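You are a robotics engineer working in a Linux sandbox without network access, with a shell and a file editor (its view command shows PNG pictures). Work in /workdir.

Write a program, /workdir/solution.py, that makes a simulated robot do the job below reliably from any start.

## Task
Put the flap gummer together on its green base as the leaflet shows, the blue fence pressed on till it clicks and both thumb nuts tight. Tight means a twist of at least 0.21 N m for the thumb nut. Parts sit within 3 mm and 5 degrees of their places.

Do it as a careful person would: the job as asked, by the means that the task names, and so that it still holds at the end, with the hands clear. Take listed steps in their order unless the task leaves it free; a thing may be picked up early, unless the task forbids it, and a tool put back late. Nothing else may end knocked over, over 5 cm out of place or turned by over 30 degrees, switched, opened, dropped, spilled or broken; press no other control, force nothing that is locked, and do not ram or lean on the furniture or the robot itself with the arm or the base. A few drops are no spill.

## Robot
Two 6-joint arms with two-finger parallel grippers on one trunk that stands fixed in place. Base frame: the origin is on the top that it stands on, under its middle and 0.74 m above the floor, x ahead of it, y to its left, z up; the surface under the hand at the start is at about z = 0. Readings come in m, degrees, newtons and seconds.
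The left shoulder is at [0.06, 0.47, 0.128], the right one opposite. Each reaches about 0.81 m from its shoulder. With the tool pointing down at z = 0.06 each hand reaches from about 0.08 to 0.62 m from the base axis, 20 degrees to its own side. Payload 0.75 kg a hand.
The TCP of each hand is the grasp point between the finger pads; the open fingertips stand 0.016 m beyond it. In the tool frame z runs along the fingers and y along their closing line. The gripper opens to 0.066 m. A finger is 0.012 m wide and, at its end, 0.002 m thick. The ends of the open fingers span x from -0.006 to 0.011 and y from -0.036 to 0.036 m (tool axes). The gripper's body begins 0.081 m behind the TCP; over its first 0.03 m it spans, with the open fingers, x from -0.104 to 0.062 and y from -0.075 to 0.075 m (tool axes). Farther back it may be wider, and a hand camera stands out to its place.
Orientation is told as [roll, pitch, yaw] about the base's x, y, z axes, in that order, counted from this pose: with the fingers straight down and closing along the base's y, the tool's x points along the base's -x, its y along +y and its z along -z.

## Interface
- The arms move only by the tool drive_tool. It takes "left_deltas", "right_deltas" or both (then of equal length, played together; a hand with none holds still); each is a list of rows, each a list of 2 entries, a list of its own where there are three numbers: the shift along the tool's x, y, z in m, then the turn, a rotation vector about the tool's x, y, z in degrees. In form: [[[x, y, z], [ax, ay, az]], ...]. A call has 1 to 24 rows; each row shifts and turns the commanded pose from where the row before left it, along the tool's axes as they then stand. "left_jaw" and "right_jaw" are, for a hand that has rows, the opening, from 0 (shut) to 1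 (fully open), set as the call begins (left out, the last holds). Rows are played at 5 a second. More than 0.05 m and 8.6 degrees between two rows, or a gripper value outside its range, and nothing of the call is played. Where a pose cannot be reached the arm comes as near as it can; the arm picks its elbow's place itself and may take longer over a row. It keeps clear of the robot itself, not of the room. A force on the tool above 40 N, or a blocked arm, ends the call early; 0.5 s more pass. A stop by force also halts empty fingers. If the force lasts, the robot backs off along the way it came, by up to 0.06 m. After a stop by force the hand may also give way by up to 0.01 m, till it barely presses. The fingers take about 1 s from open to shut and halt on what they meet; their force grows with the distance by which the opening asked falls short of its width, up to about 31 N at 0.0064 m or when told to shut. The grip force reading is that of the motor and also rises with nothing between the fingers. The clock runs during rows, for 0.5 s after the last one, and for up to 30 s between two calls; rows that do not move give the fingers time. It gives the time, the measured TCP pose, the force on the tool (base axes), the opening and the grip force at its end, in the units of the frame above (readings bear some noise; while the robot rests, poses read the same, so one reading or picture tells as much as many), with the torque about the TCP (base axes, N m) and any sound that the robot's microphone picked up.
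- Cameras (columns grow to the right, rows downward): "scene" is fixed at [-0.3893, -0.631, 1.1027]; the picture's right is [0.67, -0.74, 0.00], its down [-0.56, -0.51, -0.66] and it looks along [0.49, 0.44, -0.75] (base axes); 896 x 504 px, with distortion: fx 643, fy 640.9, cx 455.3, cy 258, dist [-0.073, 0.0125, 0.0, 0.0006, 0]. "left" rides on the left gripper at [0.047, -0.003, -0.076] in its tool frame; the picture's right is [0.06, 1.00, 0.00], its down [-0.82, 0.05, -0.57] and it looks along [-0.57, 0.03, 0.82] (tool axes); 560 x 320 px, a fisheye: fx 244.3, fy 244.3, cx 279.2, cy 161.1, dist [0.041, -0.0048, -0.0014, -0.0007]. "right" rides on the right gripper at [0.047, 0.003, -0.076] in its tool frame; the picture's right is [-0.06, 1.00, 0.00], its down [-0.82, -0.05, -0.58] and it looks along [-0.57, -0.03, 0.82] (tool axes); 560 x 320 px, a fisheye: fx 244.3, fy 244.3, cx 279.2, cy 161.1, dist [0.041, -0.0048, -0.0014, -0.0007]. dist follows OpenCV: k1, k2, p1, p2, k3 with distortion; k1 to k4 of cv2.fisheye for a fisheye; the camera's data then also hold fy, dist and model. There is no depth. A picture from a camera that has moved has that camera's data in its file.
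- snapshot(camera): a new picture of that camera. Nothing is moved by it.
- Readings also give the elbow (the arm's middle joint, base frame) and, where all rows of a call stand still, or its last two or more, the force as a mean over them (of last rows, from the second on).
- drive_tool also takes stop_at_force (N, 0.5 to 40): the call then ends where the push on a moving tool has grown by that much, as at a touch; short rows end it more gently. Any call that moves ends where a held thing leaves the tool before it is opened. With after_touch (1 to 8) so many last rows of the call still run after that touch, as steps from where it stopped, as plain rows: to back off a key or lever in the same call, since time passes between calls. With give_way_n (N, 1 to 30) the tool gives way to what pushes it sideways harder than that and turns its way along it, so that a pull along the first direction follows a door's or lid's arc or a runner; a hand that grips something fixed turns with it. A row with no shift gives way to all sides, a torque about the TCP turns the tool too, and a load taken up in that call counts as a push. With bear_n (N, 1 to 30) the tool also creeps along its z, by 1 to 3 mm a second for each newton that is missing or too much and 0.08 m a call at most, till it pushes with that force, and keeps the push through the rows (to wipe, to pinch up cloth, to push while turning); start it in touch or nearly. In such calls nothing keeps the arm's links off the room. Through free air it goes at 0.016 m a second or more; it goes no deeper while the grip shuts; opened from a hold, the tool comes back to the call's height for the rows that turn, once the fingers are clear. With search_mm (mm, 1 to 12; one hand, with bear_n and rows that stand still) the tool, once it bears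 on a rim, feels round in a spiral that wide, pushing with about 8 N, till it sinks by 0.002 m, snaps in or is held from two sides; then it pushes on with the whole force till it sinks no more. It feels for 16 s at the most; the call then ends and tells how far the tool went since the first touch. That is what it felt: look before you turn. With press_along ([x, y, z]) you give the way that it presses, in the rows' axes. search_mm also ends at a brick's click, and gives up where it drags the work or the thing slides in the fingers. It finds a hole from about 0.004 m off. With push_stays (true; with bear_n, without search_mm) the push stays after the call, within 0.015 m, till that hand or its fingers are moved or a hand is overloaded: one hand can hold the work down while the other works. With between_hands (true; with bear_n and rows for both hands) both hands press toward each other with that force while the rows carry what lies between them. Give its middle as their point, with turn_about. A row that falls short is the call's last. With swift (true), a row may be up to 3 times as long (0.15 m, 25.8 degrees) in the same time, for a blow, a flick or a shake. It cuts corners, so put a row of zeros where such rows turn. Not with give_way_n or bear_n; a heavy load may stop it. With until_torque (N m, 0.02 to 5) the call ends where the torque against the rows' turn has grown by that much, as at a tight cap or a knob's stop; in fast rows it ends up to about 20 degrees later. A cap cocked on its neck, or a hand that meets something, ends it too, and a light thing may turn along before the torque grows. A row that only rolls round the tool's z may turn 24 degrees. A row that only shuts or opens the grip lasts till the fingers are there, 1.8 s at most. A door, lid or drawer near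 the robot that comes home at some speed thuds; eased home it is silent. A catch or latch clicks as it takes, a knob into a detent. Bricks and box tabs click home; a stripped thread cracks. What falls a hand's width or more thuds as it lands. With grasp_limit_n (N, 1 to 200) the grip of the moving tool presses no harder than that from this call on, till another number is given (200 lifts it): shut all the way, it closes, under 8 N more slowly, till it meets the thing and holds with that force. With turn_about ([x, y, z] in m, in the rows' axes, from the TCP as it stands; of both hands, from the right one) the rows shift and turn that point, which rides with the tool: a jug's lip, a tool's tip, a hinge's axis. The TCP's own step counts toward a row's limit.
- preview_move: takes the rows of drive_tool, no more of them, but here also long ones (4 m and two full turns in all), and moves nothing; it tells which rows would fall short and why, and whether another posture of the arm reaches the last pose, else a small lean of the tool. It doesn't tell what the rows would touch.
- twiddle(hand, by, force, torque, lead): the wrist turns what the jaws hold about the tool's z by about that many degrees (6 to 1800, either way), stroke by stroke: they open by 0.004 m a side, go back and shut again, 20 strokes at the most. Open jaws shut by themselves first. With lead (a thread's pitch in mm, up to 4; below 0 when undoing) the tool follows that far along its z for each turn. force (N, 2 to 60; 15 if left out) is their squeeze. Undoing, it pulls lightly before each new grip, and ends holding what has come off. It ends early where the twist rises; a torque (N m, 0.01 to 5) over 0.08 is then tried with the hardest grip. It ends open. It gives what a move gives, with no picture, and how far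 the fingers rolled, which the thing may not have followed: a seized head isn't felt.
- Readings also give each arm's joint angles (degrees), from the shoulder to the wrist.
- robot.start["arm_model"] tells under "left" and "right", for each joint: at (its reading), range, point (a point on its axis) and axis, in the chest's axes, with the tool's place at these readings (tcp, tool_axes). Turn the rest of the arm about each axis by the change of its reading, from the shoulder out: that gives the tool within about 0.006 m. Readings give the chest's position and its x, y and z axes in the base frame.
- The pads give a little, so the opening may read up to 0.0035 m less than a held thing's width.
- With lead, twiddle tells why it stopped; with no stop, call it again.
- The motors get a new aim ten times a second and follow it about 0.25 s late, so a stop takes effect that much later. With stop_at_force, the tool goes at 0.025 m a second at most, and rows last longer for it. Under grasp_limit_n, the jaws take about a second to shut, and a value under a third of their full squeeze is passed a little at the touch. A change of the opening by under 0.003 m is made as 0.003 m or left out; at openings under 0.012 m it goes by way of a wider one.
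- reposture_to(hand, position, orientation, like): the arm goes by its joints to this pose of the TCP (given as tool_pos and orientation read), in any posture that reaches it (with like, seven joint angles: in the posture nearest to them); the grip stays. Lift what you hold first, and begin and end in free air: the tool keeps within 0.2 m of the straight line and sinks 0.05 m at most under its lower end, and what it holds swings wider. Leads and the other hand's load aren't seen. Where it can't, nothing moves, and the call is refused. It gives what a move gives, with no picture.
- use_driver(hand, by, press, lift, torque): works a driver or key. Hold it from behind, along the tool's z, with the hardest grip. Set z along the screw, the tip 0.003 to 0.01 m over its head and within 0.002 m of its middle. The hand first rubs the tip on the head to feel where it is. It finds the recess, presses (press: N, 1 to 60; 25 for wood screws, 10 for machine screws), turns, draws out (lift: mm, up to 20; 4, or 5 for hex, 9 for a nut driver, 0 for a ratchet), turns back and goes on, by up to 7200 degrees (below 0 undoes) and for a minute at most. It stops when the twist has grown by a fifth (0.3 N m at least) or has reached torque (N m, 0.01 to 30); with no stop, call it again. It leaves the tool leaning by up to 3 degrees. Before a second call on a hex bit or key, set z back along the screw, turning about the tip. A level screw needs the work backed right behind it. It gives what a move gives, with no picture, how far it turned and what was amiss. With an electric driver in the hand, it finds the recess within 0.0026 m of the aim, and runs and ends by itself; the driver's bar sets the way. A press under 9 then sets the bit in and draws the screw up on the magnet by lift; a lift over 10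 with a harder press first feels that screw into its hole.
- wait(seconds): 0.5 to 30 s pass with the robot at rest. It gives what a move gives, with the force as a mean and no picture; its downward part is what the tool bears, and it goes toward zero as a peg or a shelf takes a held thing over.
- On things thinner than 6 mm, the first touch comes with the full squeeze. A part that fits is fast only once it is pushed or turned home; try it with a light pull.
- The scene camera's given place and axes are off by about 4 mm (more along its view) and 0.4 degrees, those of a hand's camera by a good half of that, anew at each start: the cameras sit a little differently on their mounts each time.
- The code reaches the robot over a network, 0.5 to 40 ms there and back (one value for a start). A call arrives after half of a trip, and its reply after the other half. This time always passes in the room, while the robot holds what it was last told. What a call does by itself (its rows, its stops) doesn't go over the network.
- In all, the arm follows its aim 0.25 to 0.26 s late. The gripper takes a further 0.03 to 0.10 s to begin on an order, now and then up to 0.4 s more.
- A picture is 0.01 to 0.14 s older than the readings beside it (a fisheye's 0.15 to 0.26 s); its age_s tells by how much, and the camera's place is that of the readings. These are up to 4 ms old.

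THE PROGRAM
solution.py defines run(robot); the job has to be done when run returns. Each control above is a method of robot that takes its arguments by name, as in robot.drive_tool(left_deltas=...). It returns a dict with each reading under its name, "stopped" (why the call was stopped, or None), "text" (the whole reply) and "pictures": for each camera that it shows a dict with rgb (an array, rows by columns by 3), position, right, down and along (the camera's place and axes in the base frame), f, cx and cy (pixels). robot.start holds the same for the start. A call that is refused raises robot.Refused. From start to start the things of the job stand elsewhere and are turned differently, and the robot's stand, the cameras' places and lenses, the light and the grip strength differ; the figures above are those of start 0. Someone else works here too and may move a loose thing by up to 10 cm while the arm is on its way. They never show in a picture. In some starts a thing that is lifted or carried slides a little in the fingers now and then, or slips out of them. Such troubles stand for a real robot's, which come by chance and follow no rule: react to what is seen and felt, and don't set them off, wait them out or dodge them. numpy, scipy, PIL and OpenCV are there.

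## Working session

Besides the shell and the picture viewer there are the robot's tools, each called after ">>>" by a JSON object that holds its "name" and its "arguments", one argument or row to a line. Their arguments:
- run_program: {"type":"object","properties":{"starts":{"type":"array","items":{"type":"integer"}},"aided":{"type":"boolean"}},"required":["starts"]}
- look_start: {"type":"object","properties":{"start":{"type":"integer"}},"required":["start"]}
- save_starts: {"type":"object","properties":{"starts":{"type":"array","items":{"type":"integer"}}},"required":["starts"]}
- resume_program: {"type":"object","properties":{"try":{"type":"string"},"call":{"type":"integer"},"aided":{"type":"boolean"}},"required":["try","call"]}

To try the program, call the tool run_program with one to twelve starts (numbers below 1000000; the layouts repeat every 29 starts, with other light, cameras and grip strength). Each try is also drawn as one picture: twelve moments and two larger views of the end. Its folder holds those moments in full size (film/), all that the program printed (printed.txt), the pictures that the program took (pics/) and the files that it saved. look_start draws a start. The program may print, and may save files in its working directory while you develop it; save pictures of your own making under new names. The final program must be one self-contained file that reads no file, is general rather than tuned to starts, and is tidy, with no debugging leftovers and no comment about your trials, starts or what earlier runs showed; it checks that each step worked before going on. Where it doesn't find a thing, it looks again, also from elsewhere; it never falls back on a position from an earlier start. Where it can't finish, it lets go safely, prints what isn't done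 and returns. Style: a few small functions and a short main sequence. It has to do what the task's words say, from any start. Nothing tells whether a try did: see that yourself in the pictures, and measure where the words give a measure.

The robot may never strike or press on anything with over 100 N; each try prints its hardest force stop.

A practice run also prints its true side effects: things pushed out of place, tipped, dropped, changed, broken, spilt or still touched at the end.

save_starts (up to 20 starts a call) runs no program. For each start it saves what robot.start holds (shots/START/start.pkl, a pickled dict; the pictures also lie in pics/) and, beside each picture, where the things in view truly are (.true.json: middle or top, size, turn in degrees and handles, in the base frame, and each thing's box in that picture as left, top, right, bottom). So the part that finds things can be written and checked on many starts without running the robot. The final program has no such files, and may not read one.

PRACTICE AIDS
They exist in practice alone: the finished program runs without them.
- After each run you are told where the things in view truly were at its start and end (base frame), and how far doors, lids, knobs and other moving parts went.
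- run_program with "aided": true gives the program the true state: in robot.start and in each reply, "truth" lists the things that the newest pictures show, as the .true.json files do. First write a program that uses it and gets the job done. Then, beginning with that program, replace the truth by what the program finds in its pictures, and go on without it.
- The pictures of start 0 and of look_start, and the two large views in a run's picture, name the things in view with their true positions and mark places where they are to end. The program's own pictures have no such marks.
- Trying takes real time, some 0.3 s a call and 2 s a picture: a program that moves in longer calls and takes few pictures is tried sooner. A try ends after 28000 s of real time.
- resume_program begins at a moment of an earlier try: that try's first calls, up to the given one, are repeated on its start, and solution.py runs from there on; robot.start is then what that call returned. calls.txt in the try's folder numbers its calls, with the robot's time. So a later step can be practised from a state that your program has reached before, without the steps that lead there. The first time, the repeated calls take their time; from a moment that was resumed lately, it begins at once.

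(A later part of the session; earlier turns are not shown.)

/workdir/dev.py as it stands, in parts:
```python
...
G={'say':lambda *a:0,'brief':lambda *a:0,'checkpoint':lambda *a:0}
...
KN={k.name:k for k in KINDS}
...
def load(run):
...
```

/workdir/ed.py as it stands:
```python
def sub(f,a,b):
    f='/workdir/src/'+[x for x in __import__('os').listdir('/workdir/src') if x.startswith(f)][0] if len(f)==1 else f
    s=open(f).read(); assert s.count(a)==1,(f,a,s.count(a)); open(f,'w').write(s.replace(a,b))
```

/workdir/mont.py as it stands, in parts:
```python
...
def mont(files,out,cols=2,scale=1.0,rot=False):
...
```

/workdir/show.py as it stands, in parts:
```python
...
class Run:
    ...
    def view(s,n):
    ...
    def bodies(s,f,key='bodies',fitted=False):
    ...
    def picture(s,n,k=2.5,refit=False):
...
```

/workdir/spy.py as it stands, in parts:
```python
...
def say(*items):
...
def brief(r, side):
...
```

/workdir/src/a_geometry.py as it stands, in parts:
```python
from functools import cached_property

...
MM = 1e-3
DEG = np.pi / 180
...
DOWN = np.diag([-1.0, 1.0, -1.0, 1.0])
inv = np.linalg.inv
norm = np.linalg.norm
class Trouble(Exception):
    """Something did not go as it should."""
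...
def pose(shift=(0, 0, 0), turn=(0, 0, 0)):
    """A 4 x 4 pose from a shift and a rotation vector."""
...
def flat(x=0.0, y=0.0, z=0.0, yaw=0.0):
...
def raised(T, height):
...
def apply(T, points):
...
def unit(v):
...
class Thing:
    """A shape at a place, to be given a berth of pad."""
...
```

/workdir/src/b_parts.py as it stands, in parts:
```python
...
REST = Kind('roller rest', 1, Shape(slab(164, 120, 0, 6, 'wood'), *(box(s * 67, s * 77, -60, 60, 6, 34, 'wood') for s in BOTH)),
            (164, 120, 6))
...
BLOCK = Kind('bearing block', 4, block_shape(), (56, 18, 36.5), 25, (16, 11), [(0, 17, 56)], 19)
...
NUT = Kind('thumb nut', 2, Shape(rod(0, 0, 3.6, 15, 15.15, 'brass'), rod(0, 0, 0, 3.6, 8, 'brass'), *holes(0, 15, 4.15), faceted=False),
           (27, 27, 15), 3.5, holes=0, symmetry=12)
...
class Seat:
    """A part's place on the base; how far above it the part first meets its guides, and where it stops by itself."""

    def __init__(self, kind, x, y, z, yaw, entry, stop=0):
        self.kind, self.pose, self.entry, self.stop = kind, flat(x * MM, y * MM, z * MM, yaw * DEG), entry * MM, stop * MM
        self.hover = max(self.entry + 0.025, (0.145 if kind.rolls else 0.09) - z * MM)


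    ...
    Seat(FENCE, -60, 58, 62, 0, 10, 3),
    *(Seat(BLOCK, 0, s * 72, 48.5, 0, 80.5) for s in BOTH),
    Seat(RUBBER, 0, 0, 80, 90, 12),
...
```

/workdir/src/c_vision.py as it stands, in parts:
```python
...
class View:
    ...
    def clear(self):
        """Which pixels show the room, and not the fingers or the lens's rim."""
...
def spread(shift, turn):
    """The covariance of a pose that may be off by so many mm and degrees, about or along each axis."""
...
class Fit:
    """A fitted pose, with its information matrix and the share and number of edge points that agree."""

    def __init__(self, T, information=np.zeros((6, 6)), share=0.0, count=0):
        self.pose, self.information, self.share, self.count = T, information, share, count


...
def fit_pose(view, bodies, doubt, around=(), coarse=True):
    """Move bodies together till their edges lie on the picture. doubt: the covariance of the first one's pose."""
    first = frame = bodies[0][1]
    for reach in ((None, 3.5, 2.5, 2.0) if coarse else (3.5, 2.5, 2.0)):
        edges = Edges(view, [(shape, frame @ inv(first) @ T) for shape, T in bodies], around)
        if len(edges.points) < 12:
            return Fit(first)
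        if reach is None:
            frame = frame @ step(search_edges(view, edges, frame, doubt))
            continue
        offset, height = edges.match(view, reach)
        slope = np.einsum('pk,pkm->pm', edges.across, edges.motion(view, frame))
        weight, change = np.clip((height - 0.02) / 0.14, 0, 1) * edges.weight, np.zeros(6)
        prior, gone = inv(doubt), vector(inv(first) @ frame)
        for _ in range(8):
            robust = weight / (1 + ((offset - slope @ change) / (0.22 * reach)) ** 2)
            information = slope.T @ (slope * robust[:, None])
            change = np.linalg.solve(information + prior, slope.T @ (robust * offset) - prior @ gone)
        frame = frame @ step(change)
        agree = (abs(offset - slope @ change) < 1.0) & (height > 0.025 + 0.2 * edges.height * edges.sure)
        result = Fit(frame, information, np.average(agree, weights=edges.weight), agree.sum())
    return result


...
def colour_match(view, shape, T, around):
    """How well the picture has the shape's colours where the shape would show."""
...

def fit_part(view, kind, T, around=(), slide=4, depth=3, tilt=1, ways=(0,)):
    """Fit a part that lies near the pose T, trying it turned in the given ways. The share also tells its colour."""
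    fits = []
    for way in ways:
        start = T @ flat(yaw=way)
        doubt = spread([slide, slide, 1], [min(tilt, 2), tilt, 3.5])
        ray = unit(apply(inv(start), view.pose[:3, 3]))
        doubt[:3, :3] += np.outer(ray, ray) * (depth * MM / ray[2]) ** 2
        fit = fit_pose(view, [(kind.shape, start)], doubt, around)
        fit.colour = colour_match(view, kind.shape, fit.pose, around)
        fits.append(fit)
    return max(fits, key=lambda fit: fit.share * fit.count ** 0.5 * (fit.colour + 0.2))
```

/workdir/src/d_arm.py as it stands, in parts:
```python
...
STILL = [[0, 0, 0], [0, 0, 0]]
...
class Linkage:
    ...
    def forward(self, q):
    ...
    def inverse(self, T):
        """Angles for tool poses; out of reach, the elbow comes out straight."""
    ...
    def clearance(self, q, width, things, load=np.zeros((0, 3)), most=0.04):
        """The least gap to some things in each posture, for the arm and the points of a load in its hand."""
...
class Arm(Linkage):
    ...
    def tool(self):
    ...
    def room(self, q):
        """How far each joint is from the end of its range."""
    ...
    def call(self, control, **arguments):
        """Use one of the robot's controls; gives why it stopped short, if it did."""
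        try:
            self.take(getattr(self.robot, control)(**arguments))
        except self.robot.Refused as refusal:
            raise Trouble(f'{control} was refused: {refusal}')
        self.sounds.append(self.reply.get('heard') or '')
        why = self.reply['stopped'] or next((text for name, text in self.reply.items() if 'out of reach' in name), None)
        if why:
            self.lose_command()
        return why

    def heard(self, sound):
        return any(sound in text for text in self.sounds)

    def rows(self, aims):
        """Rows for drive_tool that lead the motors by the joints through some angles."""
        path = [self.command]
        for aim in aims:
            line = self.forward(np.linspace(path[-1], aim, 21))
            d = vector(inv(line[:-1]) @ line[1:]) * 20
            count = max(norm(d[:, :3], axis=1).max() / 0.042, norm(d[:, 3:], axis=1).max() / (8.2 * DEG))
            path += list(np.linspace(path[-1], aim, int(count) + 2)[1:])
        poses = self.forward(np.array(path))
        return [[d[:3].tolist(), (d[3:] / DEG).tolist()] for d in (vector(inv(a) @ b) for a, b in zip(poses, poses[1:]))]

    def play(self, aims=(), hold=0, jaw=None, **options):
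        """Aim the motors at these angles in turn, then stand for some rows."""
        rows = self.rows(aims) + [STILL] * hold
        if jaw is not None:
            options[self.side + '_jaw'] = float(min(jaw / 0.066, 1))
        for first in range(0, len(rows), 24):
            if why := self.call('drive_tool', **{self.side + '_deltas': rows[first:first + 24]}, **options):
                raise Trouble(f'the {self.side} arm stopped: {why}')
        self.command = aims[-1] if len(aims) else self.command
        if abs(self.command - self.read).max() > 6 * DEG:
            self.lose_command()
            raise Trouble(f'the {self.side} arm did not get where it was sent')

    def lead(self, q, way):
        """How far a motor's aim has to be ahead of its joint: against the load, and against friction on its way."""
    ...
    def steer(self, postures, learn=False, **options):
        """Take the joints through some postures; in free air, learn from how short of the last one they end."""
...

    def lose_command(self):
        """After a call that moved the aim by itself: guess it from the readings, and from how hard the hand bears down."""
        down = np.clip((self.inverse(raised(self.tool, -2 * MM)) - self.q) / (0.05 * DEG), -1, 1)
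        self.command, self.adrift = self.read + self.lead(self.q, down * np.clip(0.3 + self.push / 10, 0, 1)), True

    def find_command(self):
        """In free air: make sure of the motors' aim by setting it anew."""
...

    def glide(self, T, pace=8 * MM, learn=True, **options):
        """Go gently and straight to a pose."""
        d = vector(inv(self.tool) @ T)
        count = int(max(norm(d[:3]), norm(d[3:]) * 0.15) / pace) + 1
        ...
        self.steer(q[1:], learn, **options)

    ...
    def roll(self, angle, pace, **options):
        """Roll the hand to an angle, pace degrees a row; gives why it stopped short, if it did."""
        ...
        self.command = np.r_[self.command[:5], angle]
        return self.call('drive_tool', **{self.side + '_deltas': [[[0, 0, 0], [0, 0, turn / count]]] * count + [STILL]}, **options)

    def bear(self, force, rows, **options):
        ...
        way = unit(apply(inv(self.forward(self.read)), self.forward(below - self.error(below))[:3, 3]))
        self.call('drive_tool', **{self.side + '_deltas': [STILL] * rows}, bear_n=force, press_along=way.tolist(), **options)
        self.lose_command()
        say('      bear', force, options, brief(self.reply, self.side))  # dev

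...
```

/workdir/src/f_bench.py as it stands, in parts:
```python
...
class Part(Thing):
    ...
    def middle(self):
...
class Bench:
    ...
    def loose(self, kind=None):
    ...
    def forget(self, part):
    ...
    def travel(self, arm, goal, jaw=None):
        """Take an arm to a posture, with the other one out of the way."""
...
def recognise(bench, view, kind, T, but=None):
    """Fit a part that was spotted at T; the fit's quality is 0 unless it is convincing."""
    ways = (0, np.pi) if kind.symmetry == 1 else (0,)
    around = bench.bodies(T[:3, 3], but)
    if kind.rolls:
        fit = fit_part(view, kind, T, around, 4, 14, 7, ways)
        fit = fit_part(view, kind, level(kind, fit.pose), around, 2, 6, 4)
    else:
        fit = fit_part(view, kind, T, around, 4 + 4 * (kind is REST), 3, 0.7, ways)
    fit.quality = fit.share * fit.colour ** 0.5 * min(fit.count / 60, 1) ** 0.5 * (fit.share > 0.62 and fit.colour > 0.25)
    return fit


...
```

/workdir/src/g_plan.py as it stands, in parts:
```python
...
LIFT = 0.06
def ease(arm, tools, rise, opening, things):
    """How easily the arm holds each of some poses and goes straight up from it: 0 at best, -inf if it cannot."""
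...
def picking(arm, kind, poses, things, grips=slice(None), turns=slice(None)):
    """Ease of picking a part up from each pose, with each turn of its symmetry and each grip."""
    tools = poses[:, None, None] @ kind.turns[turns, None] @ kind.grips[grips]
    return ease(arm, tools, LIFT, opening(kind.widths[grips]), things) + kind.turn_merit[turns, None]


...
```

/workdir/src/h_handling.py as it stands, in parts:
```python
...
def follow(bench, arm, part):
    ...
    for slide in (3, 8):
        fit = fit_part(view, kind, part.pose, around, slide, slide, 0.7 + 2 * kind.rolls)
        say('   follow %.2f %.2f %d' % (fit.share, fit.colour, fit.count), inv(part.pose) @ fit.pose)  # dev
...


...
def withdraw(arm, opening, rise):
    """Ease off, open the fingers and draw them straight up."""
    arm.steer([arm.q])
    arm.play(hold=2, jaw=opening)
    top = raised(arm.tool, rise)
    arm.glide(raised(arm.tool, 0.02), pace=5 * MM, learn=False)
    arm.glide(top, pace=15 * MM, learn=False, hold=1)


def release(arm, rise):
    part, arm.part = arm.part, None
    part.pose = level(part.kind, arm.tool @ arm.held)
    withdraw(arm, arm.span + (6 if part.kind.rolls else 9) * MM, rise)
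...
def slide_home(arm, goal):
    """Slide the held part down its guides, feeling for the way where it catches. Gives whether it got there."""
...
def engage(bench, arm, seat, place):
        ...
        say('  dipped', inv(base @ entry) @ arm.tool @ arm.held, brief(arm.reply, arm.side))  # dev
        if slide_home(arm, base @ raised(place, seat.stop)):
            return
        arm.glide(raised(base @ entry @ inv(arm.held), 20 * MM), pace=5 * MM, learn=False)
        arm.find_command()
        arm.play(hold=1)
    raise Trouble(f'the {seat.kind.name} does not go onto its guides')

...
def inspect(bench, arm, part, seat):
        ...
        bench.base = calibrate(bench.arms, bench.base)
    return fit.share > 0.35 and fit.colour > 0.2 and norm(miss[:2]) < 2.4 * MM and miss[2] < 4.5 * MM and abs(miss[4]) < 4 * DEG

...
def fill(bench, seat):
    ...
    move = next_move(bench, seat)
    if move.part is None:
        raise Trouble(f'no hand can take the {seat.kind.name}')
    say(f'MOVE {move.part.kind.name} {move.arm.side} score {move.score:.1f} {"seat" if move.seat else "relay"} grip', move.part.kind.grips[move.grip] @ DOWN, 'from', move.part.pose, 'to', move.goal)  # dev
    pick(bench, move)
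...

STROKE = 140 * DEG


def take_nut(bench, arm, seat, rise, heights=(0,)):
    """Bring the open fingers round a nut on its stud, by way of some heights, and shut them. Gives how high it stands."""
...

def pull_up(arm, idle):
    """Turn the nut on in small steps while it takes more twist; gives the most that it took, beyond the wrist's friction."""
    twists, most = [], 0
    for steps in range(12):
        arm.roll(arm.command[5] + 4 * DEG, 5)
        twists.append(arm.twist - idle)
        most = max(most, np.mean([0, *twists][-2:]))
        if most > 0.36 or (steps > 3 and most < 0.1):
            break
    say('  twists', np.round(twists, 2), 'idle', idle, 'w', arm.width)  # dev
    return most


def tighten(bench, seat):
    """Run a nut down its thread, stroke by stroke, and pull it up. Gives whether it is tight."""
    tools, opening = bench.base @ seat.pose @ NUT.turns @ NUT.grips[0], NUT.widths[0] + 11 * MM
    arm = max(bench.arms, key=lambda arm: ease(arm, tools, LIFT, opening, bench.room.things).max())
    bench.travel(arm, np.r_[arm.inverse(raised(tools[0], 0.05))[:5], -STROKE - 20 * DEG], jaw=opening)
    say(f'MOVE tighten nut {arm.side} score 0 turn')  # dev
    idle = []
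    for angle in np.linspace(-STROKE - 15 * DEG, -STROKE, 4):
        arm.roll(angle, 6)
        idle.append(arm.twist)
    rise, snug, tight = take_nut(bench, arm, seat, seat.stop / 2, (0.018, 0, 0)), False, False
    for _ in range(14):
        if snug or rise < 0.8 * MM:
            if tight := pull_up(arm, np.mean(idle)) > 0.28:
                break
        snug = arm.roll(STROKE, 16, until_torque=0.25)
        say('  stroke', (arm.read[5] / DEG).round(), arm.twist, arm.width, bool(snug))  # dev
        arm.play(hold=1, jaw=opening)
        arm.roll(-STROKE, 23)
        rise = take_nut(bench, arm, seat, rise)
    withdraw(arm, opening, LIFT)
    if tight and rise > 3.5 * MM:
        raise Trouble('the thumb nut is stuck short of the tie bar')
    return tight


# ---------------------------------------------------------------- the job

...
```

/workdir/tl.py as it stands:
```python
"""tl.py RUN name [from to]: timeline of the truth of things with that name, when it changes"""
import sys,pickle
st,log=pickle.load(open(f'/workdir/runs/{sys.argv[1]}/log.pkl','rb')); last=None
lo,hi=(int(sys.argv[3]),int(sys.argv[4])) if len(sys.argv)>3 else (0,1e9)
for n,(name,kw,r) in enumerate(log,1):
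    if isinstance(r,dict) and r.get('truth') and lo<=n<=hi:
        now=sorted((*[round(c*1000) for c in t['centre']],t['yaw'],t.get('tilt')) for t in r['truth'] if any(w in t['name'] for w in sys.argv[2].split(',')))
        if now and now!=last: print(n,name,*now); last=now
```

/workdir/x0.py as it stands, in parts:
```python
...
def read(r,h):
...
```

View /workdir/v/a.png

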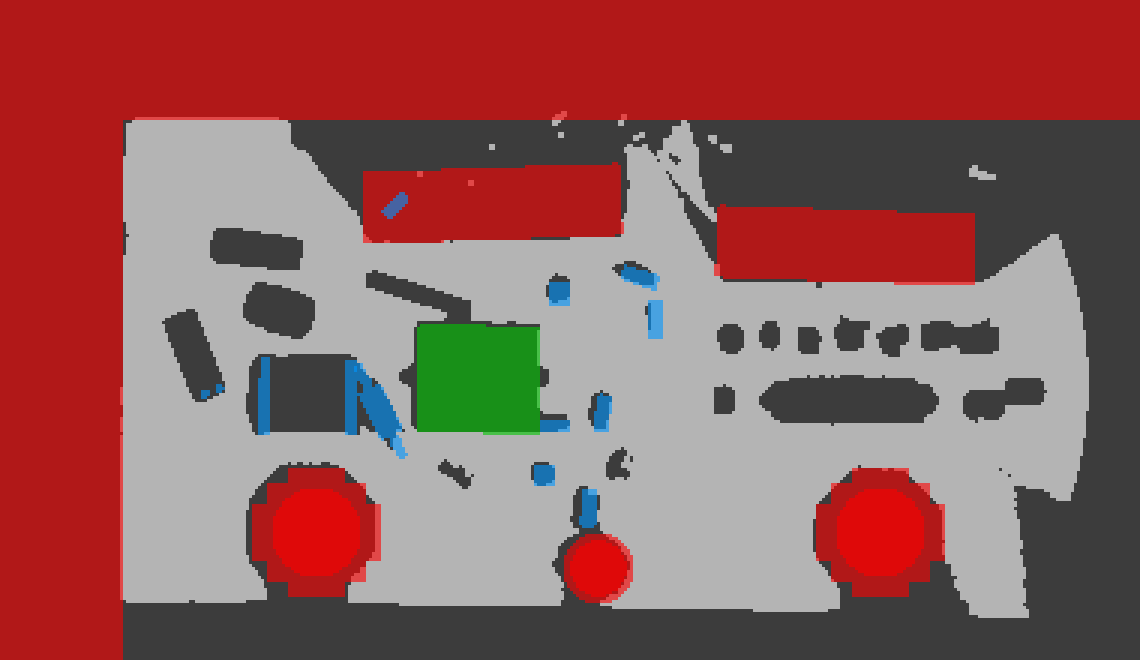

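```bash
cd /workdir && cat reg.py; cat dev.py | head -70; python - <<'E'
import pickle,cv2,numpy as np
st,log=pickle.load(open('/workdir/runs/020_start2/log.pkl','rb'))
F=pickle.load(open('/workdir/runs/020_start2/fits.pkl','rb'))
ns=sorted({f['n'] for f in F if f['bodies'][0][0]=='gumming roller'})
print(ns,[(f['n'],round(f['share'],2),f['count'],(f['pose'][:3,3]*1000).round()) for f in F if f['bodies'][0][0]=='gumming roller' and f['share']>0.6])
im=st['pictures']['scene']['rgb'][:,:,::-1]
cv2.imwrite('/workdir/v/a.png',cv2.resize(im[0:300,150:650],None,fx=2.5,fy=2.5))
E
```

```text
from dev import *
ALL=pickle.load(open('alltruth.pkl','rb'))
def test(s):
    base,arms=calibrated(s); b=Bench(Fake(start(s))); b.base=base
    L=survey(s); views=[replay(arms[l['h']],l) for l in L]
    t0=time.time(); gather(b,views,KINDS,base[:3,3],.6)
    print(s,len(b.parts),'missing',[k.name for k in KINDS if missing(b,k)],errors(b.parts,truths(L)),'%.0fs'%(time.time()-t0),flush=True)
for s in (list(map(int,sys.argv[1:])) or SV): test(s)
"""development helpers"""
import sys,pickle,cv2,numpy as np,glob,json,time
sys.path.insert(0,'/workdir')
from mont import mont
np.set_printoptions(precision=3,suppress=True,linewidth=170)
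G={'say':lambda *a:0,'brief':lambda *a:0,'checkpoint':lambda *a:0}
for f in sorted(glob.glob('/workdir/src/[a-y]_*.py')):
    exec(compile(open(f).read(),f,'exec'),G)
globals().update({k:v for k,v in G.items() if not k.startswith('__')})
def draw(v,items,k=3,crop=None,around=(),im=None,rot=True):
    im=cv2.resize((200*v.image[...,::-1].clip(0,1.35)**.7).astype(np.uint8),None,fx=k,fy=k,interpolation=cv2.INTER_CUBIC)
    uv=Edges(v,items,around,gap=2,most=3000).pixels if items else []
    for p in (np.array(uv)+.5)*k-.5: cv2.circle(im,tuple((p*16).round().astype(int)),12 if k>1.5 else 6,(0,0,255),-1,cv2.LINE_AA,4)
    if crop is not None and len(uv):
        lo=(np.maximum(uv.min(0)-crop,0)*k).astype(int); hi=((uv.max(0)+crop)*k).astype(int); im=im[lo[1]:hi[1],lo[0]:hi[0]]
    return cv2.rotate(im,cv2.ROTATE_180) if rot else im
def tool(r,h):
    T=np.eye(4);T[:3,:3]=Rotation.from_euler('xyz',r[h+'_orientation'],degrees=True).as_matrix();T[:3,3]=r[h+'_tool_pos'];return T@DOWN
def campose(p):
    u,_,v=np.linalg.svd(np.array([p['right'],p['down'],p['along']]).T); T=np.eye(4); T[:3,:3]=u@v; T[:3,3]=p['position']; return T
SV=[0,1,6,12,18,19,20,24,25,13,15,22]
def survey(s): return [l for l in pickle.load(open(f'/workdir/runs/008_start{s}/log.pkl','rb')) if 'pic' in l]
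def start(s): return pickle.load(open(f'/workdir/shots/{s%29}/start.pkl','rb'))
class Fake:
    def __init__(s,st): s.start=st
    def snapshot(s,camera): return {'pictures':{camera:s.pic}}
def replay(arm,l):
    arm.take(l['r']); arm.robot.pic=l['pic']; return arm.look()
KN={k.name:k for k in KINDS}
def true_pose(t):
    k=KN[t['name']]; yaw=t['yaw']*DEG+(np.pi/2 if t['size'][0]<t['size'][1] else 0)
    c=np.array(t['centre']); T=flat(*c,yaw)
    return T@pose(-(k.shape.low+k.shape.high)/2)
def truths(L):
    out={}
    for l in L:
        for t in l['truth'] or []: out[(t['name'],round(t['centre'][0],2),round(t['centre'][1],2))]=t
    return list(out.values())
def calibrated(s):
    base,off=pickle.load(open('/workdir/cal8.pkl','rb'))[s]; rb=Fake(start(s)); arms={h:Arm(rb,h) for h in('left','right')}
    for a,o in zip(arms.values(),off): a.offsets=o[:len(a.offsets)]
    return base,arms
def load(run):
    d=f'/workdir/runs/{run}'; return pickle.load(open(d+'/log.pkl','rb'))
def shots(run,offsets=None):
    """list of (arm side, view, tool, width, call number, truth) for every snapshot of a run"""
    st,log=load(run); rb=Fake(st); arms={h:Arm(rb,h) for h in('left','right')}; out=[]
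    if offsets is not None:
        for a,o in zip(arms.values(),offsets): a.offsets=o
    for n,(name,kw,r) in enumerate(log):
        if name=='snapshot' and kw['camera'] in arms:
            a=arms[kw['camera']]; rb.pic=r['pictures'][a.side]; v=a.look(); v.tool,v.side,v.width,v.n,v.truth=a.tool,a.side,a.width,n+1,r.get('truth'); out.append(v)
        elif isinstance(r,dict) and 'left_width' in r:
            for a in arms.values(): a.take(r)
    return out
def errors(parts,truth,shift=np.zeros(3)):
    out=[]; tr=[t for t in truth if t['name'] in KN]
    for p in parts:
        c=apply(p.pose,(p.shape.low+p.shape.high)/2)
        ts=[t for t in tr if t['name']==p.kind.name]
        if not ts: out.append(f'{p.kind.name}: no truth'); continue
        t=min(ts,key=lambda t:norm(c-t['centre'])); d=(c-t['centre'])/MM
        a=((heading(p.pose)-heading(true_pose(t)))/DEG+90)%180-90
        if norm(d[:2])>10 or abs(d[2])>6 or (abs(a)>4 and p.kind is not NUT): out.append(f'{p.kind.name}: {d.round()} {a:.0f}')
    return out
[28, 31, 39, 41, 48, 57, 59] [(57, np.float64(0.91), np.int64(111), array([657., 409.,   7.])), (57, np.float64(0.68), np.int64(88), array([670., 407.,  -9.])), (57, np.float64(0.87), np.int64(109), array([660., 408.,   2.])), (31, np.float64(0.85), np.int64(90), array([665., 409.,  -2.])), (31, np.float64(0.93), np.int64(69), array([669., 405.,  -8.])), (31, np.float64(0.93), np.int64(66), array([670., 405.,  -9.]))]
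```

View /workdir/v/a.png

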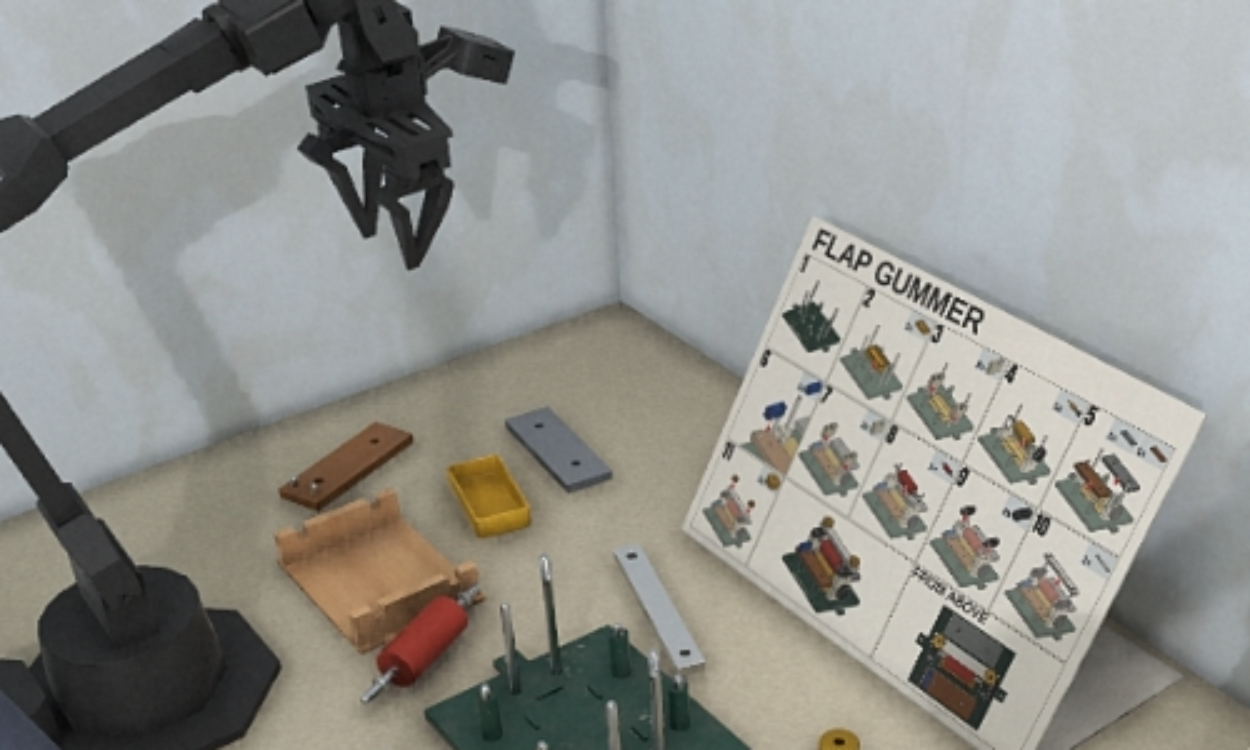

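```bash
cd /workdir && python tl.py 020_start5 "pan" 66 76; grep -l "left the tool" runs/*/printed.txt | while read f; do echo $f; grep -B2 "left the tool" $f | grep -v "^the" | cut -c1-130; done
```

```text
66 drive_tool (113, 293, 11, -31.0, 0)
67 drive_tool (113, 294, 11, -31.0, 0)
68 drive_tool (127, 287, 11, -31.0, 0)
runs/016_start12/printed.txt
 100    grasp miss [-1.0 -0.3 -0.6 | 0.3 -0.6 -0.1]
 101    width 17.4 [-0.8 0.0 -0.9 | -0.0 -0.5 0.0]
 102 !! drive_tool F [2.0, 2.4, 0.3] {'stopped': 'stopped in row 5 (right hand): the held thing left the tool; the commanded pose 
--
 400    grasp miss [-0.6 0.6 -0.5 | 0.0 -0.8 -0.1]
 401    width 17.4 [-0.6 0.0 -0.7 | 0.0 -0.8 0.0]
 402 !! drive_tool F [0.2, 0.9, 1.2] {'stopped': 'stopped in row 6 (right hand): the held thing left the tool; the commanded pose 
runs/017_start1/printed.txt
 570    width 29.9 [-0.5 0.0 -1.0 | 0.0 -0.3 0.0]
 572    held 0.81 124 [-2.6 -0.1 1.1 | 0.0 0.5 0.0]
 573 !! drive_tool F [-0.3, -0.2, 1.9] {'stopped': 'stopped in row 15 (right hand): the held thing left the tool; the commanded po
runs/017_start22/printed.txt
 119    grasp miss [0.3 2.7 -1.6 | -0.4 -0.2 -0.1]
 120    width 17.5 [0.3 -0.0 -1.2 | -0.0 -0.1 -0.0]
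 121 !! drive_tool F [0.5, -0.1, -1.9] {'stopped': 'stopped in row 7 (left hand): the held thing left the tool; the commanded pose
--
 262    width 46.7 [0.2 0.0 0.6 | 0.0 -0.1 0.0]
 264    held 0.81 219 [-0.5 0.1 1.4 | -0.1 -0.2 -0.0]
 265 !! drive_tool F [0.4, -0.2, -2.3] {'stopped': 'stopped in row 7 (left hand): the held thing left the tool; the commanded pose
runs/020_start5/printed.txt
  66    grasp miss [-1.2 -0.6 -0.3 | 0.7 -0.9 0.3]
  67    width 51.1 [-1.3 0.0 -0.6 | 0.0 -1.0 0.0]
  68 !! drive_tool F [-0.4, -0.5, -2.3] {'stopped': 'stopped in row 7 (left hand): the held thing left the tool; the commanded pos
```

```bash
cd /workdir && rm -rf src_old5 && cp -r src src_old5 && python - <<'E'
from ed import sub
# --- arm: the aim is set anew at once after any stop or search
sub('d','''        self.sounds.append(self.reply.get('heard') or '')
        why = self.reply['stopped'] or next((text for name, text in self.reply.items() if 'out of reach' in name), None)
        if why:
            self.lose_command()
        return why
''','''        self.sounds.append(self.reply.get('heard') or '')
        return self.reply['stopped'] or next((text for name, text in self.reply.items() if 'out of reach' in name), None)

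    def drive(self, rows, **options):
        why = self.call('drive_tool', **{self.side + '_deltas': rows}, **options)
        if why or 'bear_n' in options:
            self.reset()
        return why

    def reset(self):
        """Set the motors' aim anew to where the arm stands: a stop or a search leaves it at some unknown place."""
        down = np.clip((self.inverse(raised(self.tool, -2 * MM)) - self.q) / (0.05 * DEG), -1, 1)
        self.command, self.adrift = self.read + self.lead(self.q, down * np.clip(0.3 + self.push / 10, 0, 1)), True
        aim = self.forward(self.command)
        turn = Rotation.from_matrix((aim @ DOWN)[:3, :3]).as_euler('xyz', degrees=True)
        with suppress(Trouble):
            self.adrift = bool(self.call('reposture_to', hand=self.side, position=aim[:3, 3].tolist(),
                                         orientation=turn.tolist(), like=self.reply[self.side + '_joint angles']))
''')
sub('d','''            if why := self.call('drive_tool', **{self.side + '_deltas': rows[first:first + 24]}, **options):''','''            if why := self.drive(rows[first:first + 24], **options):''')
sub('d','''            self.lose_command()
            raise Trouble(f'the {self.side} arm did not''','''            self.reset()
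            raise Trouble(f'the {self.side} arm did not''')
s=open('src/d_arm.py').read()
a=s.index('    def lose_command'); b=s.index('    def glide')
open('src/d_arm.py','w').write(s[:a]+s[b:])
sub('d','''        return self.call('drive_tool', **{self.side + '_deltas': [[[0, 0, 0], [0, 0, turn / count]]] * count + [STILL]}, **options)''',
'''        return self.drive([[[0, 0, 0], [0, 0, turn / count]]] * count + [STILL], **options)''')
sub('d','''        self.call('drive_tool', **{self.side + '_deltas': [STILL] * rows}, bear_n=force, press_along=way.tolist(), **options)
        self.lose_command()
        say('      bear', force, options, brief(self.reply, self.side))  # dev''','''        why = self.drive([STILL] * rows, bear_n=force, press_along=way.tolist(), **options)
        say('      bear', force, options, brief(self.reply, self.side), (why or '')[28:50], 'ADRIFT' * self.adrift)  # dev''')
sub('d',"        why = self.drive([STILL] * rows, bear_n","        why = \\\n        self.drive([STILL] * rows, bear_n")
sub('d',"        why = \\\n        self.drive([STILL]","        self.drive([STILL]")
sub('d',", (why or '')[28:50], 'ADRIFT'",", 'ADRIFT'")
sub('a','from functools import cached_property','from contextlib import suppress\nfrom functools import cached_property')
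sub('f','''        arm.find_command()
        arm.steer(self.route''','''        if arm.adrift:
            arm.reset()
        arm.steer(self.route''')
sub('h','''        arm.glide(raised(base @ entry @ inv(arm.held), 20 * MM), pace=5 * MM, learn=False)
        arm.find_command()
        arm.play(hold=1)
''','''        arm.glide(raised(base @ entry @ inv(arm.held), 20 * MM), pace=5 * MM, learn=False, hold=1)
''')
# --- withdrawal
sub('h','''    """Ease off, open the fingers and draw them straight up."""
    arm.steer([arm.q])
    arm.play(hold=2, jaw=opening)
    top = raised(arm.tool, rise)
    arm.glide(raised(arm.tool, 0.02), pace=5 * MM, learn=False)
    arm.glide(top, pace=15 * MM, learn=False, hold=1)
''','''    """Open the fingers and draw them straight up."""
    start = arm.tool
    arm.play(hold=2, jaw=opening)
    say('   opened', inv(start) @ arm.tool, arm.reply[arm.side + '_grasp_force'])  # dev
    arm.glide(raised(start, 0.02), pace=5 * MM, learn=False)
    arm.glide(raised(start, rise), pace=15 * MM, learn=False, hold=1)
''')
sub('h','''    part, arm.part = arm.part, None
    part.pose = level''','''    """Ease off, let go and draw back."""
    arm.steer([arm.q])
    part, arm.part = arm.part, None
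    part.pose = level''')
# --- nuts
s=open('src/h_handling.py').read()
a=s.index('def pull_up'); b=s.index('# ---------------------------------------------------------------- the job')
s=s[:a]+'''def pull_up(arm, idle):
    """Turn the nut on in small steps while it takes more twist, which counts beyond the wrist's friction idle.

    Gives whether it resists, and whether it is tight. Fingers that slip on it creep round it, and can do no more.
    """
    start, twists, most = arm.tool[:2, 3], [0], 0
    for steps in range(12):
        arm.roll(arm.command[5] + 4 * DEG, 5)
        twists.append(arm.twist - idle)
        most, slipping = max(most, np.mean(twists[-2:])), norm(arm.tool[:2, 3] - start) > 3 * MM
        if most > 0.33 or slipping or (steps > 3 and most < 0.1):
            break
    say('  twists', np.round(twists[1:], 2), 'idle %.2f' % idle, 'w', arm.width, 'slip' * slipping, arm.reply[arm.side + '_grasp_force'])  # dev
    return most > 0.1, most > (0.25 if slipping else 0.33)


def run_down(bench, arm, seat, rise):
    """Spin a nut down its thread, stroke by stroke, till it bears."""
    for _ in range(12):
        snug = arm.roll(STROKE, 13, until_torque=0.12)
        say('  stroke', (arm.read[5] / DEG).round(), arm.twist, arm.width, bool(snug))  # dev
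        if snug or arm.width < NUT.widths[0] - 3 * MM:
            break
        arm.play(hold=1, jaw=ROUND_NUT)
        arm.roll(-STROKE, 23)
        rise = take_nut(bench, arm, seat, rise)


def tighten(bench, seat):
    """Take hold of a nut on its stud and pull it up, or first run it down. Gives whether it is tight."""
    tools = bench.base @ seat.pose @ NUT.turns @ NUT.grips[0]
    arm = max(bench.arms, key=lambda arm: ease(arm, tools, LIFT, ROUND_NUT, bench.room.things).max())
    bench.travel(arm, np.r_[arm.inverse(raised(tools[0], 0.05))[:5], -STROKE - 20 * DEG], jaw=ROUND_NUT)
    say(f'MOVE tighten nut {arm.side} score 0 turn')  # dev
    idle = []
    for angle in np.linspace(-STROKE - 15 * DEG, -STROKE, 4):
        arm.roll(angle, 6)
        idle.append(arm.twist)
    rise = take_nut(bench, arm, seat, seat.stop / 2, (0.018, 0, 0))
    snug, tight = pull_up(arm, np.mean(idle))
    if not snug:
        run_down(bench, arm, seat, rise)
    withdraw(arm, ROUND_NUT, LIFT)
    if tight and rise > 3.5 * MM:
        raise Trouble('the thumb nut is stuck short of the tie bar')
    return tight


'''+s[b:]
s=s.replace("STROKE = 140 * DEG\n","STROKE = 140 * DEG\nROUND_NUT = NUT.widths[0] + 12 * MM\n")
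open('src/h_handling.py','w').write(s)
# --- which way round
sub('c','''    """A fitted pose, with its information matrix and the share and number of edge points that agree."""

    def __init__(self, T, information=np.zeros((6, 6)), share=0.0, count=0):
        self.pose, self.information, self.share, self.count = T, information, share, count
''','''    """A fitted pose with its information matrix, the edge points, and which and what share of them agree."""

    def __init__(self, T, information=np.zeros((6, 6)), points=np.zeros((1, 3)), agree=np.zeros(1, bool), weights=None):
        self.pose, self.information, self.points, self.agree = T, information, points, agree
        self.share, self.count = np.average(agree, weights=weights), agree.sum()
''')
sub('c',"        result = Fit(frame, information, np.average(agree, weights=edges.weight), agree.sum())","        result = Fit(frame, information, edges.points, agree, edges.weight)")
s=open('src/c_vision.py').read()
a=s.index('def fit_part')
s=s[:a]+'''def fit_part(view, kind, T, around=(), slide=4, depth=3, tilt=1):
    """Fit a part that lies near the pose T, and tell how well it has its colours."""
    doubt = spread([slide, slide, 1], [min(tilt, 2), tilt, 3.5])
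    ray = unit(apply(inv(T), view.pose[:3, 3]))
    doubt[:3, :3] += np.outer(ray, ray) * (depth * MM / ray[2]) ** 2
    fit = fit_pose(view, [(kind.shape, T)], doubt, around)
    fit.colour = colour_match(view, kind.shape, fit.pose, around)
    return fit


def fit_either_way(view, kind, T, *doubts, odds=1.0):
    """Fit a part whose ends may differ both ways round, and go mainly by the edges in which they do. odds favour T's way."""
    def worth(fit):
        telling = clearance(fit.points[:, None], 0, [Thing(kind.shape, fit.pose @ flat(yaw=np.pi))]) > 2.5 * MM
        vote = (2 * fit.agree[telling] - 1).sum() / (telling.sum() + 10)
        return fit.share * fit.count ** 0.5 * (fit.colour + 0.2) * (1 + 0.9 * vote)

    fit = fit_part(view, kind, T, *doubts)
    if kind.symmetry > 1:
        return fit
    other = fit_part(view, kind, T @ flat(yaw=np.pi), *doubts)
    say('   ways %.1f %.1f' % (worth(fit), worth(other))) if odds > 1 else 0  # dev
    return other if worth(other) > odds * worth(fit) else fit
'''
open('src/c_vision.py','w').write(s)
sub('f','''    ways = (0, np.pi) if kind.symmetry == 1 else (0,)
''','')
sub('f',"fit = fit_part(view, kind, T, around, 4, 14, 7, ways)","fit = fit_either_way(view, kind, T, around, 4, 14, 7)")
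sub('f',"fit = fit_part(view, kind, T, around, 4 + 4 * (kind is REST), 3, 0.7, ways)","fit = fit_either_way(view, kind, T, around, 4 + 4 * (kind is REST), 3, 0.7)")
sub('h',"fit = fit_part(view, kind, part.pose, around, slide, slide, 0.7 + 2 * kind.rolls)","fit = fit_either_way(view, kind, part.pose, around, slide, slide, 0.7 + 2 * kind.rolls, odds=1.15)")
sub('f','''    fit.quality = fit.share''','''    eye, middle = view.pose[:3, 3], fit.pose[:3, 3]
    fit.pose = pose((eye - middle) * max(kind.rise - middle[2], 0) / (eye[2] - middle[2])) @ fit.pose
    fit.quality = fit.share''')
sub('f','''    """Fit a part that was spotted at T; the fit's quality is 0 unless it is convincing."""''','''    """Fit a part that was spotted at T, no lower than the table; the fit's quality is 0 unless it is convincing."""''')
sub('g','''    tools = poses[:, None, None] @ kind.turns''','''    poses = poses + np.maximum(kind.rise - poses[:, 2:3, 3:], 0) * (flat(z=1) - np.eye(4))
    tools = poses[:, None, None] @ kind.turns''')
# --- upper blocks keep off the roller's collars
sub('b','''    """A part's place on the base; how far above it the part first meets its guides, and where it stops by itself."""

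    def __init__(self, kind, x, y, z, yaw, entry, stop=0):
        self.kind, self.pose, self.entry, self.stop = kind, flat(x * MM, y * MM, z * MM, yaw * DEG), entry * MM, stop * MM
''','''    """A part's place on the base, in mm and degrees.

    entry: how far above it the part first meets its guides. stop: where it stops by itself.
    aside: how far it is drawn along y as it goes down, to pass a roller's collar.
    """

    def __init__(self, kind, x, y, z, yaw, entry, stop=0, aside=0):
        self.kind, self.pose, self.entry, self.stop = kind, flat(x * MM, y * MM, z * MM, yaw * DEG), entry * MM, stop * MM
        self.aim = flat(0, aside * MM, self.stop)
''')
sub('b',"Seat(BLOCK, 0, s * 72, 48.5, 0, 80.5)","Seat(BLOCK, 0, s * 72, 48.5, 0, 80.5, aside=s * 3)")
sub('h',"if slide_home(arm, base @ raised(place, seat.stop)):","if slide_home(arm, base @ place @ seat.aim):")
sub('h',"    return fit.share > 0.35 and fit.colour > 0.2 and norm(miss[:2])","    return fit.share * fit.colour > 0.27 and norm(miss[:2])")
sub('h','''    if move.part is None:
        raise Trouble(f'no hand can take the {seat.kind.name}')''','''    if move.part is None:
        bench.forget(bench.loose(seat.kind)[0])
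        raise Trouble(f'no hand can take the {seat.kind.name}')''')
E
./build.sh; grep -n "find_command\|lose_command" src/*.py; python reg.py 0 1 6 12 18 19 > o1.txt & python reg.py 20 24 25 13 15 22 > o2.txt; wait; cat o1.txt o2.txt; cat show.py
```

```text
0 15 missing ['delivery board'] ['gumming roller: [ 4. -3. -9.] -1'] 23s
1 16 missing [] ['gumming roller: [ -3.   1. -12.] 1'] 25s
6 16 missing [] [] 24s
12 16 missing [] ['roller rest: no truth'] 23s
18 16 missing [] ['rubber roller: [-10.  -4.   0.] 1', 'paste pan: [-13.  -3.  -0.] -0', 'feed board: [-11.  -3.  -0.] -0', 'delivery board: [-10.  -4.   0.] 0', 'tie bar: [-9. -5.  1.] -0', 'bearing cap: [-10.  -3.   0.] 0', 'thumb nut: [-9. -4. -0.] 42', 'roller rest: [-10.  -4.  -0.] 1'] 23s
19 16 missing [] [] 24s
20 16 missing [] ['paste pan: [ 9. -6.  0.] 0', 'feed board: [ 8. -6. -0.] -0', 'delivery board: [10. -5.  0.] -1', 'tie bar: [ 8. -7.  0.] -1'] 26s
24 16 missing [] ['rubber roller: [10.  1. -3.] -1', 'feed board: [10.  1. -0.] -1', 'bearing block: [8. 6. 0.] -2'] 24s
25 16 missing [] [] 25s
13 16 missing [] [] 24s
15 16 missing [] [] 24s
22 16 missing [] [] 21s
from dev import *
SH={k.name:k.shape for k in (*KINDS,BASE)}
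class Run:
    def __init__(s,run):
        d=f'/workdir/runs/{run}'; s.start,s.log=pickle.load(open(d+'/log.pkl','rb')); s.fits=pickle.load(open(d+'/fits.pkl','rb'))
    def at(s,n): return [f for f in s.fits if f['n']==n]
    def view(s,n):
        name,kw,r=s.log[n-1]; side=kw['camera']; f=s.at(n)[0]
        w=next(l[2][side+'_width'] for l in s.log[n-2::-1] if isinstance(l[2],dict) and side+'_width' in l[2])
        v=View(r['pictures'][side],f['camera'],[(finger_shape(w),f['tool'])]); v.tool=f['tool']; v.truth=r.get('truth'); v.width=w; return v
    def bodies(s,f,key='bodies',fitted=False):
        M=f['pose']@inv(f['bodies'][0][1]) if fitted else np.eye(4)
        return [(SH[n],M@T) for n,T in f[key]]
    def refit(s,f,v=None):
        return fit_pose(v or s.view(f['n']),s.bodies(f),f['doubt'],s.bodies(f,'around'),f['coarse'])
    def picture(s,n,k=2.5,refit=False):
        v=s.view(n); best={}
        for f in s.at(n):
            if refit:
                g=s.refit(f,v); print(n,f['who'],f['bodies'][0][0],'%.2f %d -> %.2f %d'%(f['share'],f['count'],g.share,g.count),(vector(inv(f['pose'])@g.pose)*[1e3,1e3,1e3,57.3,57.3,57.3]).round(1)); f=dict(f,pose=g.pose,share=g.share)
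            key=f['bodies'][0][0]
            if key not in best or f['share']>best[key]['share']+.1: best[key]=f
        im=cv2.resize((200*v.image[...,::-1].clip(0,1.35)**.7).astype(np.uint8),None,fx=k,fy=k,interpolation=cv2.INTER_CUBIC)
        for f,c in zip(best.values(),[(0,0,255),(255,255,0),(255,0,255)]*9):
            for p in (Edges(v,s.bodies(f,fitted=True),s.bodies(f,'around'),gap=2.5,most=3000).pixels+.5)*k-.5: cv2.circle(im,tuple((p*16).round().astype(int)),12,c,-1,cv2.LINE_AA,4)
        im=cv2.rotate(im,cv2.ROTATE_180); cv2.putText(im,str(n),(8,24),0,.8,(0,255,255),2); return im
if __name__=='__main__':
    a=sys.argv[1:]; refit='r' in a; crop='c' in a; a=[x for x in a if x not in 'rc']
    ims=[]
    for x in a:
        if '_' in x: R=Run(x); ck=pickle.load(open(f'/workdir/runs/{x}/check.pkl','rb')); first=0 if 0 in ck or not ck else min(c['call'] for c in ck.values()); continue
        im=R.picture(int(x)-first,3 if crop else 1.7,refit); ims.append(cv2.resize(im[250:850,480:1200],None,fx=.8,fy=.8) if crop else im)
    mont(ims,'/workdir/v/a.png',3 if crop else 2)
```

```bash
cd /workdir && cat > waytest.py <<'E'
import dev
from show import *
out=[]
dev.G['say']=lambda *a: out.append(a[0][8:])
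for run in sys.argv[1:]:
    R=Run(run); seen=set(); res={}
    for f in R.fits:
        name=f['bodies'][0][0]
        if name in('gumming roller','feed board') and 'follow' in f['who']+[''] and f['n'] not in seen:
            seen.add(f['n']); k=KN[name]; out.clear()
            fit_either_way(R.view(f['n']),k,f['bodies'][0][1],R.bodies(f,'around'),3,3,0.7+2*k.rolls,odds=1.15)
            res.setdefault(name[:4],[]).append(out[0])
    print(run,res,flush=True)
E
python waytest.py 020_start5 020_start7 020_start9 020_start11 020_start13 020_start14 017_start1 017_start6 017_start12 017_start22; python why.py 020_start2 3
```

```text
020_start5 {'gumm': ['2.2 11.2', '1.6 10.4', '1.0 10.5'], 'feed': ['11.9 3.7', '12.4 5.0', '13.2 5.9']}
020_start7 {'gumm': ['19.0 9.4', '18.8 13.0', '21.8 14.1'], 'feed': ['13.2 3.9', '14.3 5.3', '14.5 5.0']}
020_start9 {'gumm': ['21.0 12.8', '20.3 11.4', '18.3 11.5'], 'feed': ['14.0 9.1', '14.1 10.3', '14.4 7.1']}
020_start11 {'gumm': ['2.9 9.0', '13.7 11.4', '11.4 11.4', '13.1 0.9', '12.7 0.9', '14.2 1.0'], 'feed': ['15.7 12.5', '15.8 12.9', '12.6 11.6']}
020_start13 {'gumm': ['12.8 0.9', '13.5 0.9', '14.8 1.0'], 'feed': ['9.6 3.3', '10.5 5.9', '10.7 4.9']}
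020_start14 {'gumm': ['18.9 12.1', '17.0 11.4', '17.8 13.0'], 'feed': ['10.6 4.5', '11.2 4.8', '10.5 8.0']}
017_start1 {'gumm': ['2.2 3.6', '11.0 13.9', '9.5 12.0'], 'feed': ['15.0 5.3', '15.9 6.6', '16.0 6.8']}
017_start6 {'gumm': ['16.5 9.3', '17.8 14.1', '18.1 14.9'], 'feed': ['12.3 5.6', '14.0 6.5', '12.7 6.3']}
017_start12 {'gumm': ['21.9 13.8', '22.3 14.8', '21.8 12.8'], 'feed': ['0.2 0.1', '3.4 1.0', '2.6 1.8', '3.1 1.3', '3.5 1.4', '3.1 1.0', '3.7 1.1', '3.3 1.5']}
017_start22 {'gumm': ['19.7 12.6', '18.9 15.8', '17.5 15.1'], 'feed': ['10.7 4.7', '10.2 5.5', '10.6 5.7', '3.1 7.5', '8.8 10.5', '7.2 11.3', '13.6 12.3', '19.4 12.7', '17.7 12.2']}
corner [0.75  0.795] sheets [(array([ 0.475, -0.41 ]), -2), (array([0.545, 0.175]), 2)]
   0 gumming roller [670.2 405.0 -9.4 | -2.1 -0.9 -134.0]
left [-1.2 -0.2  0.5  1.6 -2.3 -1.8  0.2] all -14.3 none -1.6
   blocked by 9 None [0.545 0.175 0.   ] -14.3
right [ 0.2  0.3 -0.3 -0.5  0.9 -1.8  0. ] all -inf none -inf
```

```bash
cd /workdir && python - <<'E'
from show import *
ims=[]
for run,name,idx in (('020_start11','gumming roller',[0,1]),('017_start1','gumming roller',[0,1]),('017_start22','feed board',[3,5]),('017_start12','feed board',[1]),('020_start11','feed board',[2])):
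    R=Run(run); ns=sorted({f['n'] for f in R.fits if f['bodies'][0][0]==name and 'follow' in f['who']})
    for i in idx: ims.append(R.picture(ns[i],1.15))
mont(ims,'v/a.png',2)
E
```

```text
(no output)
```

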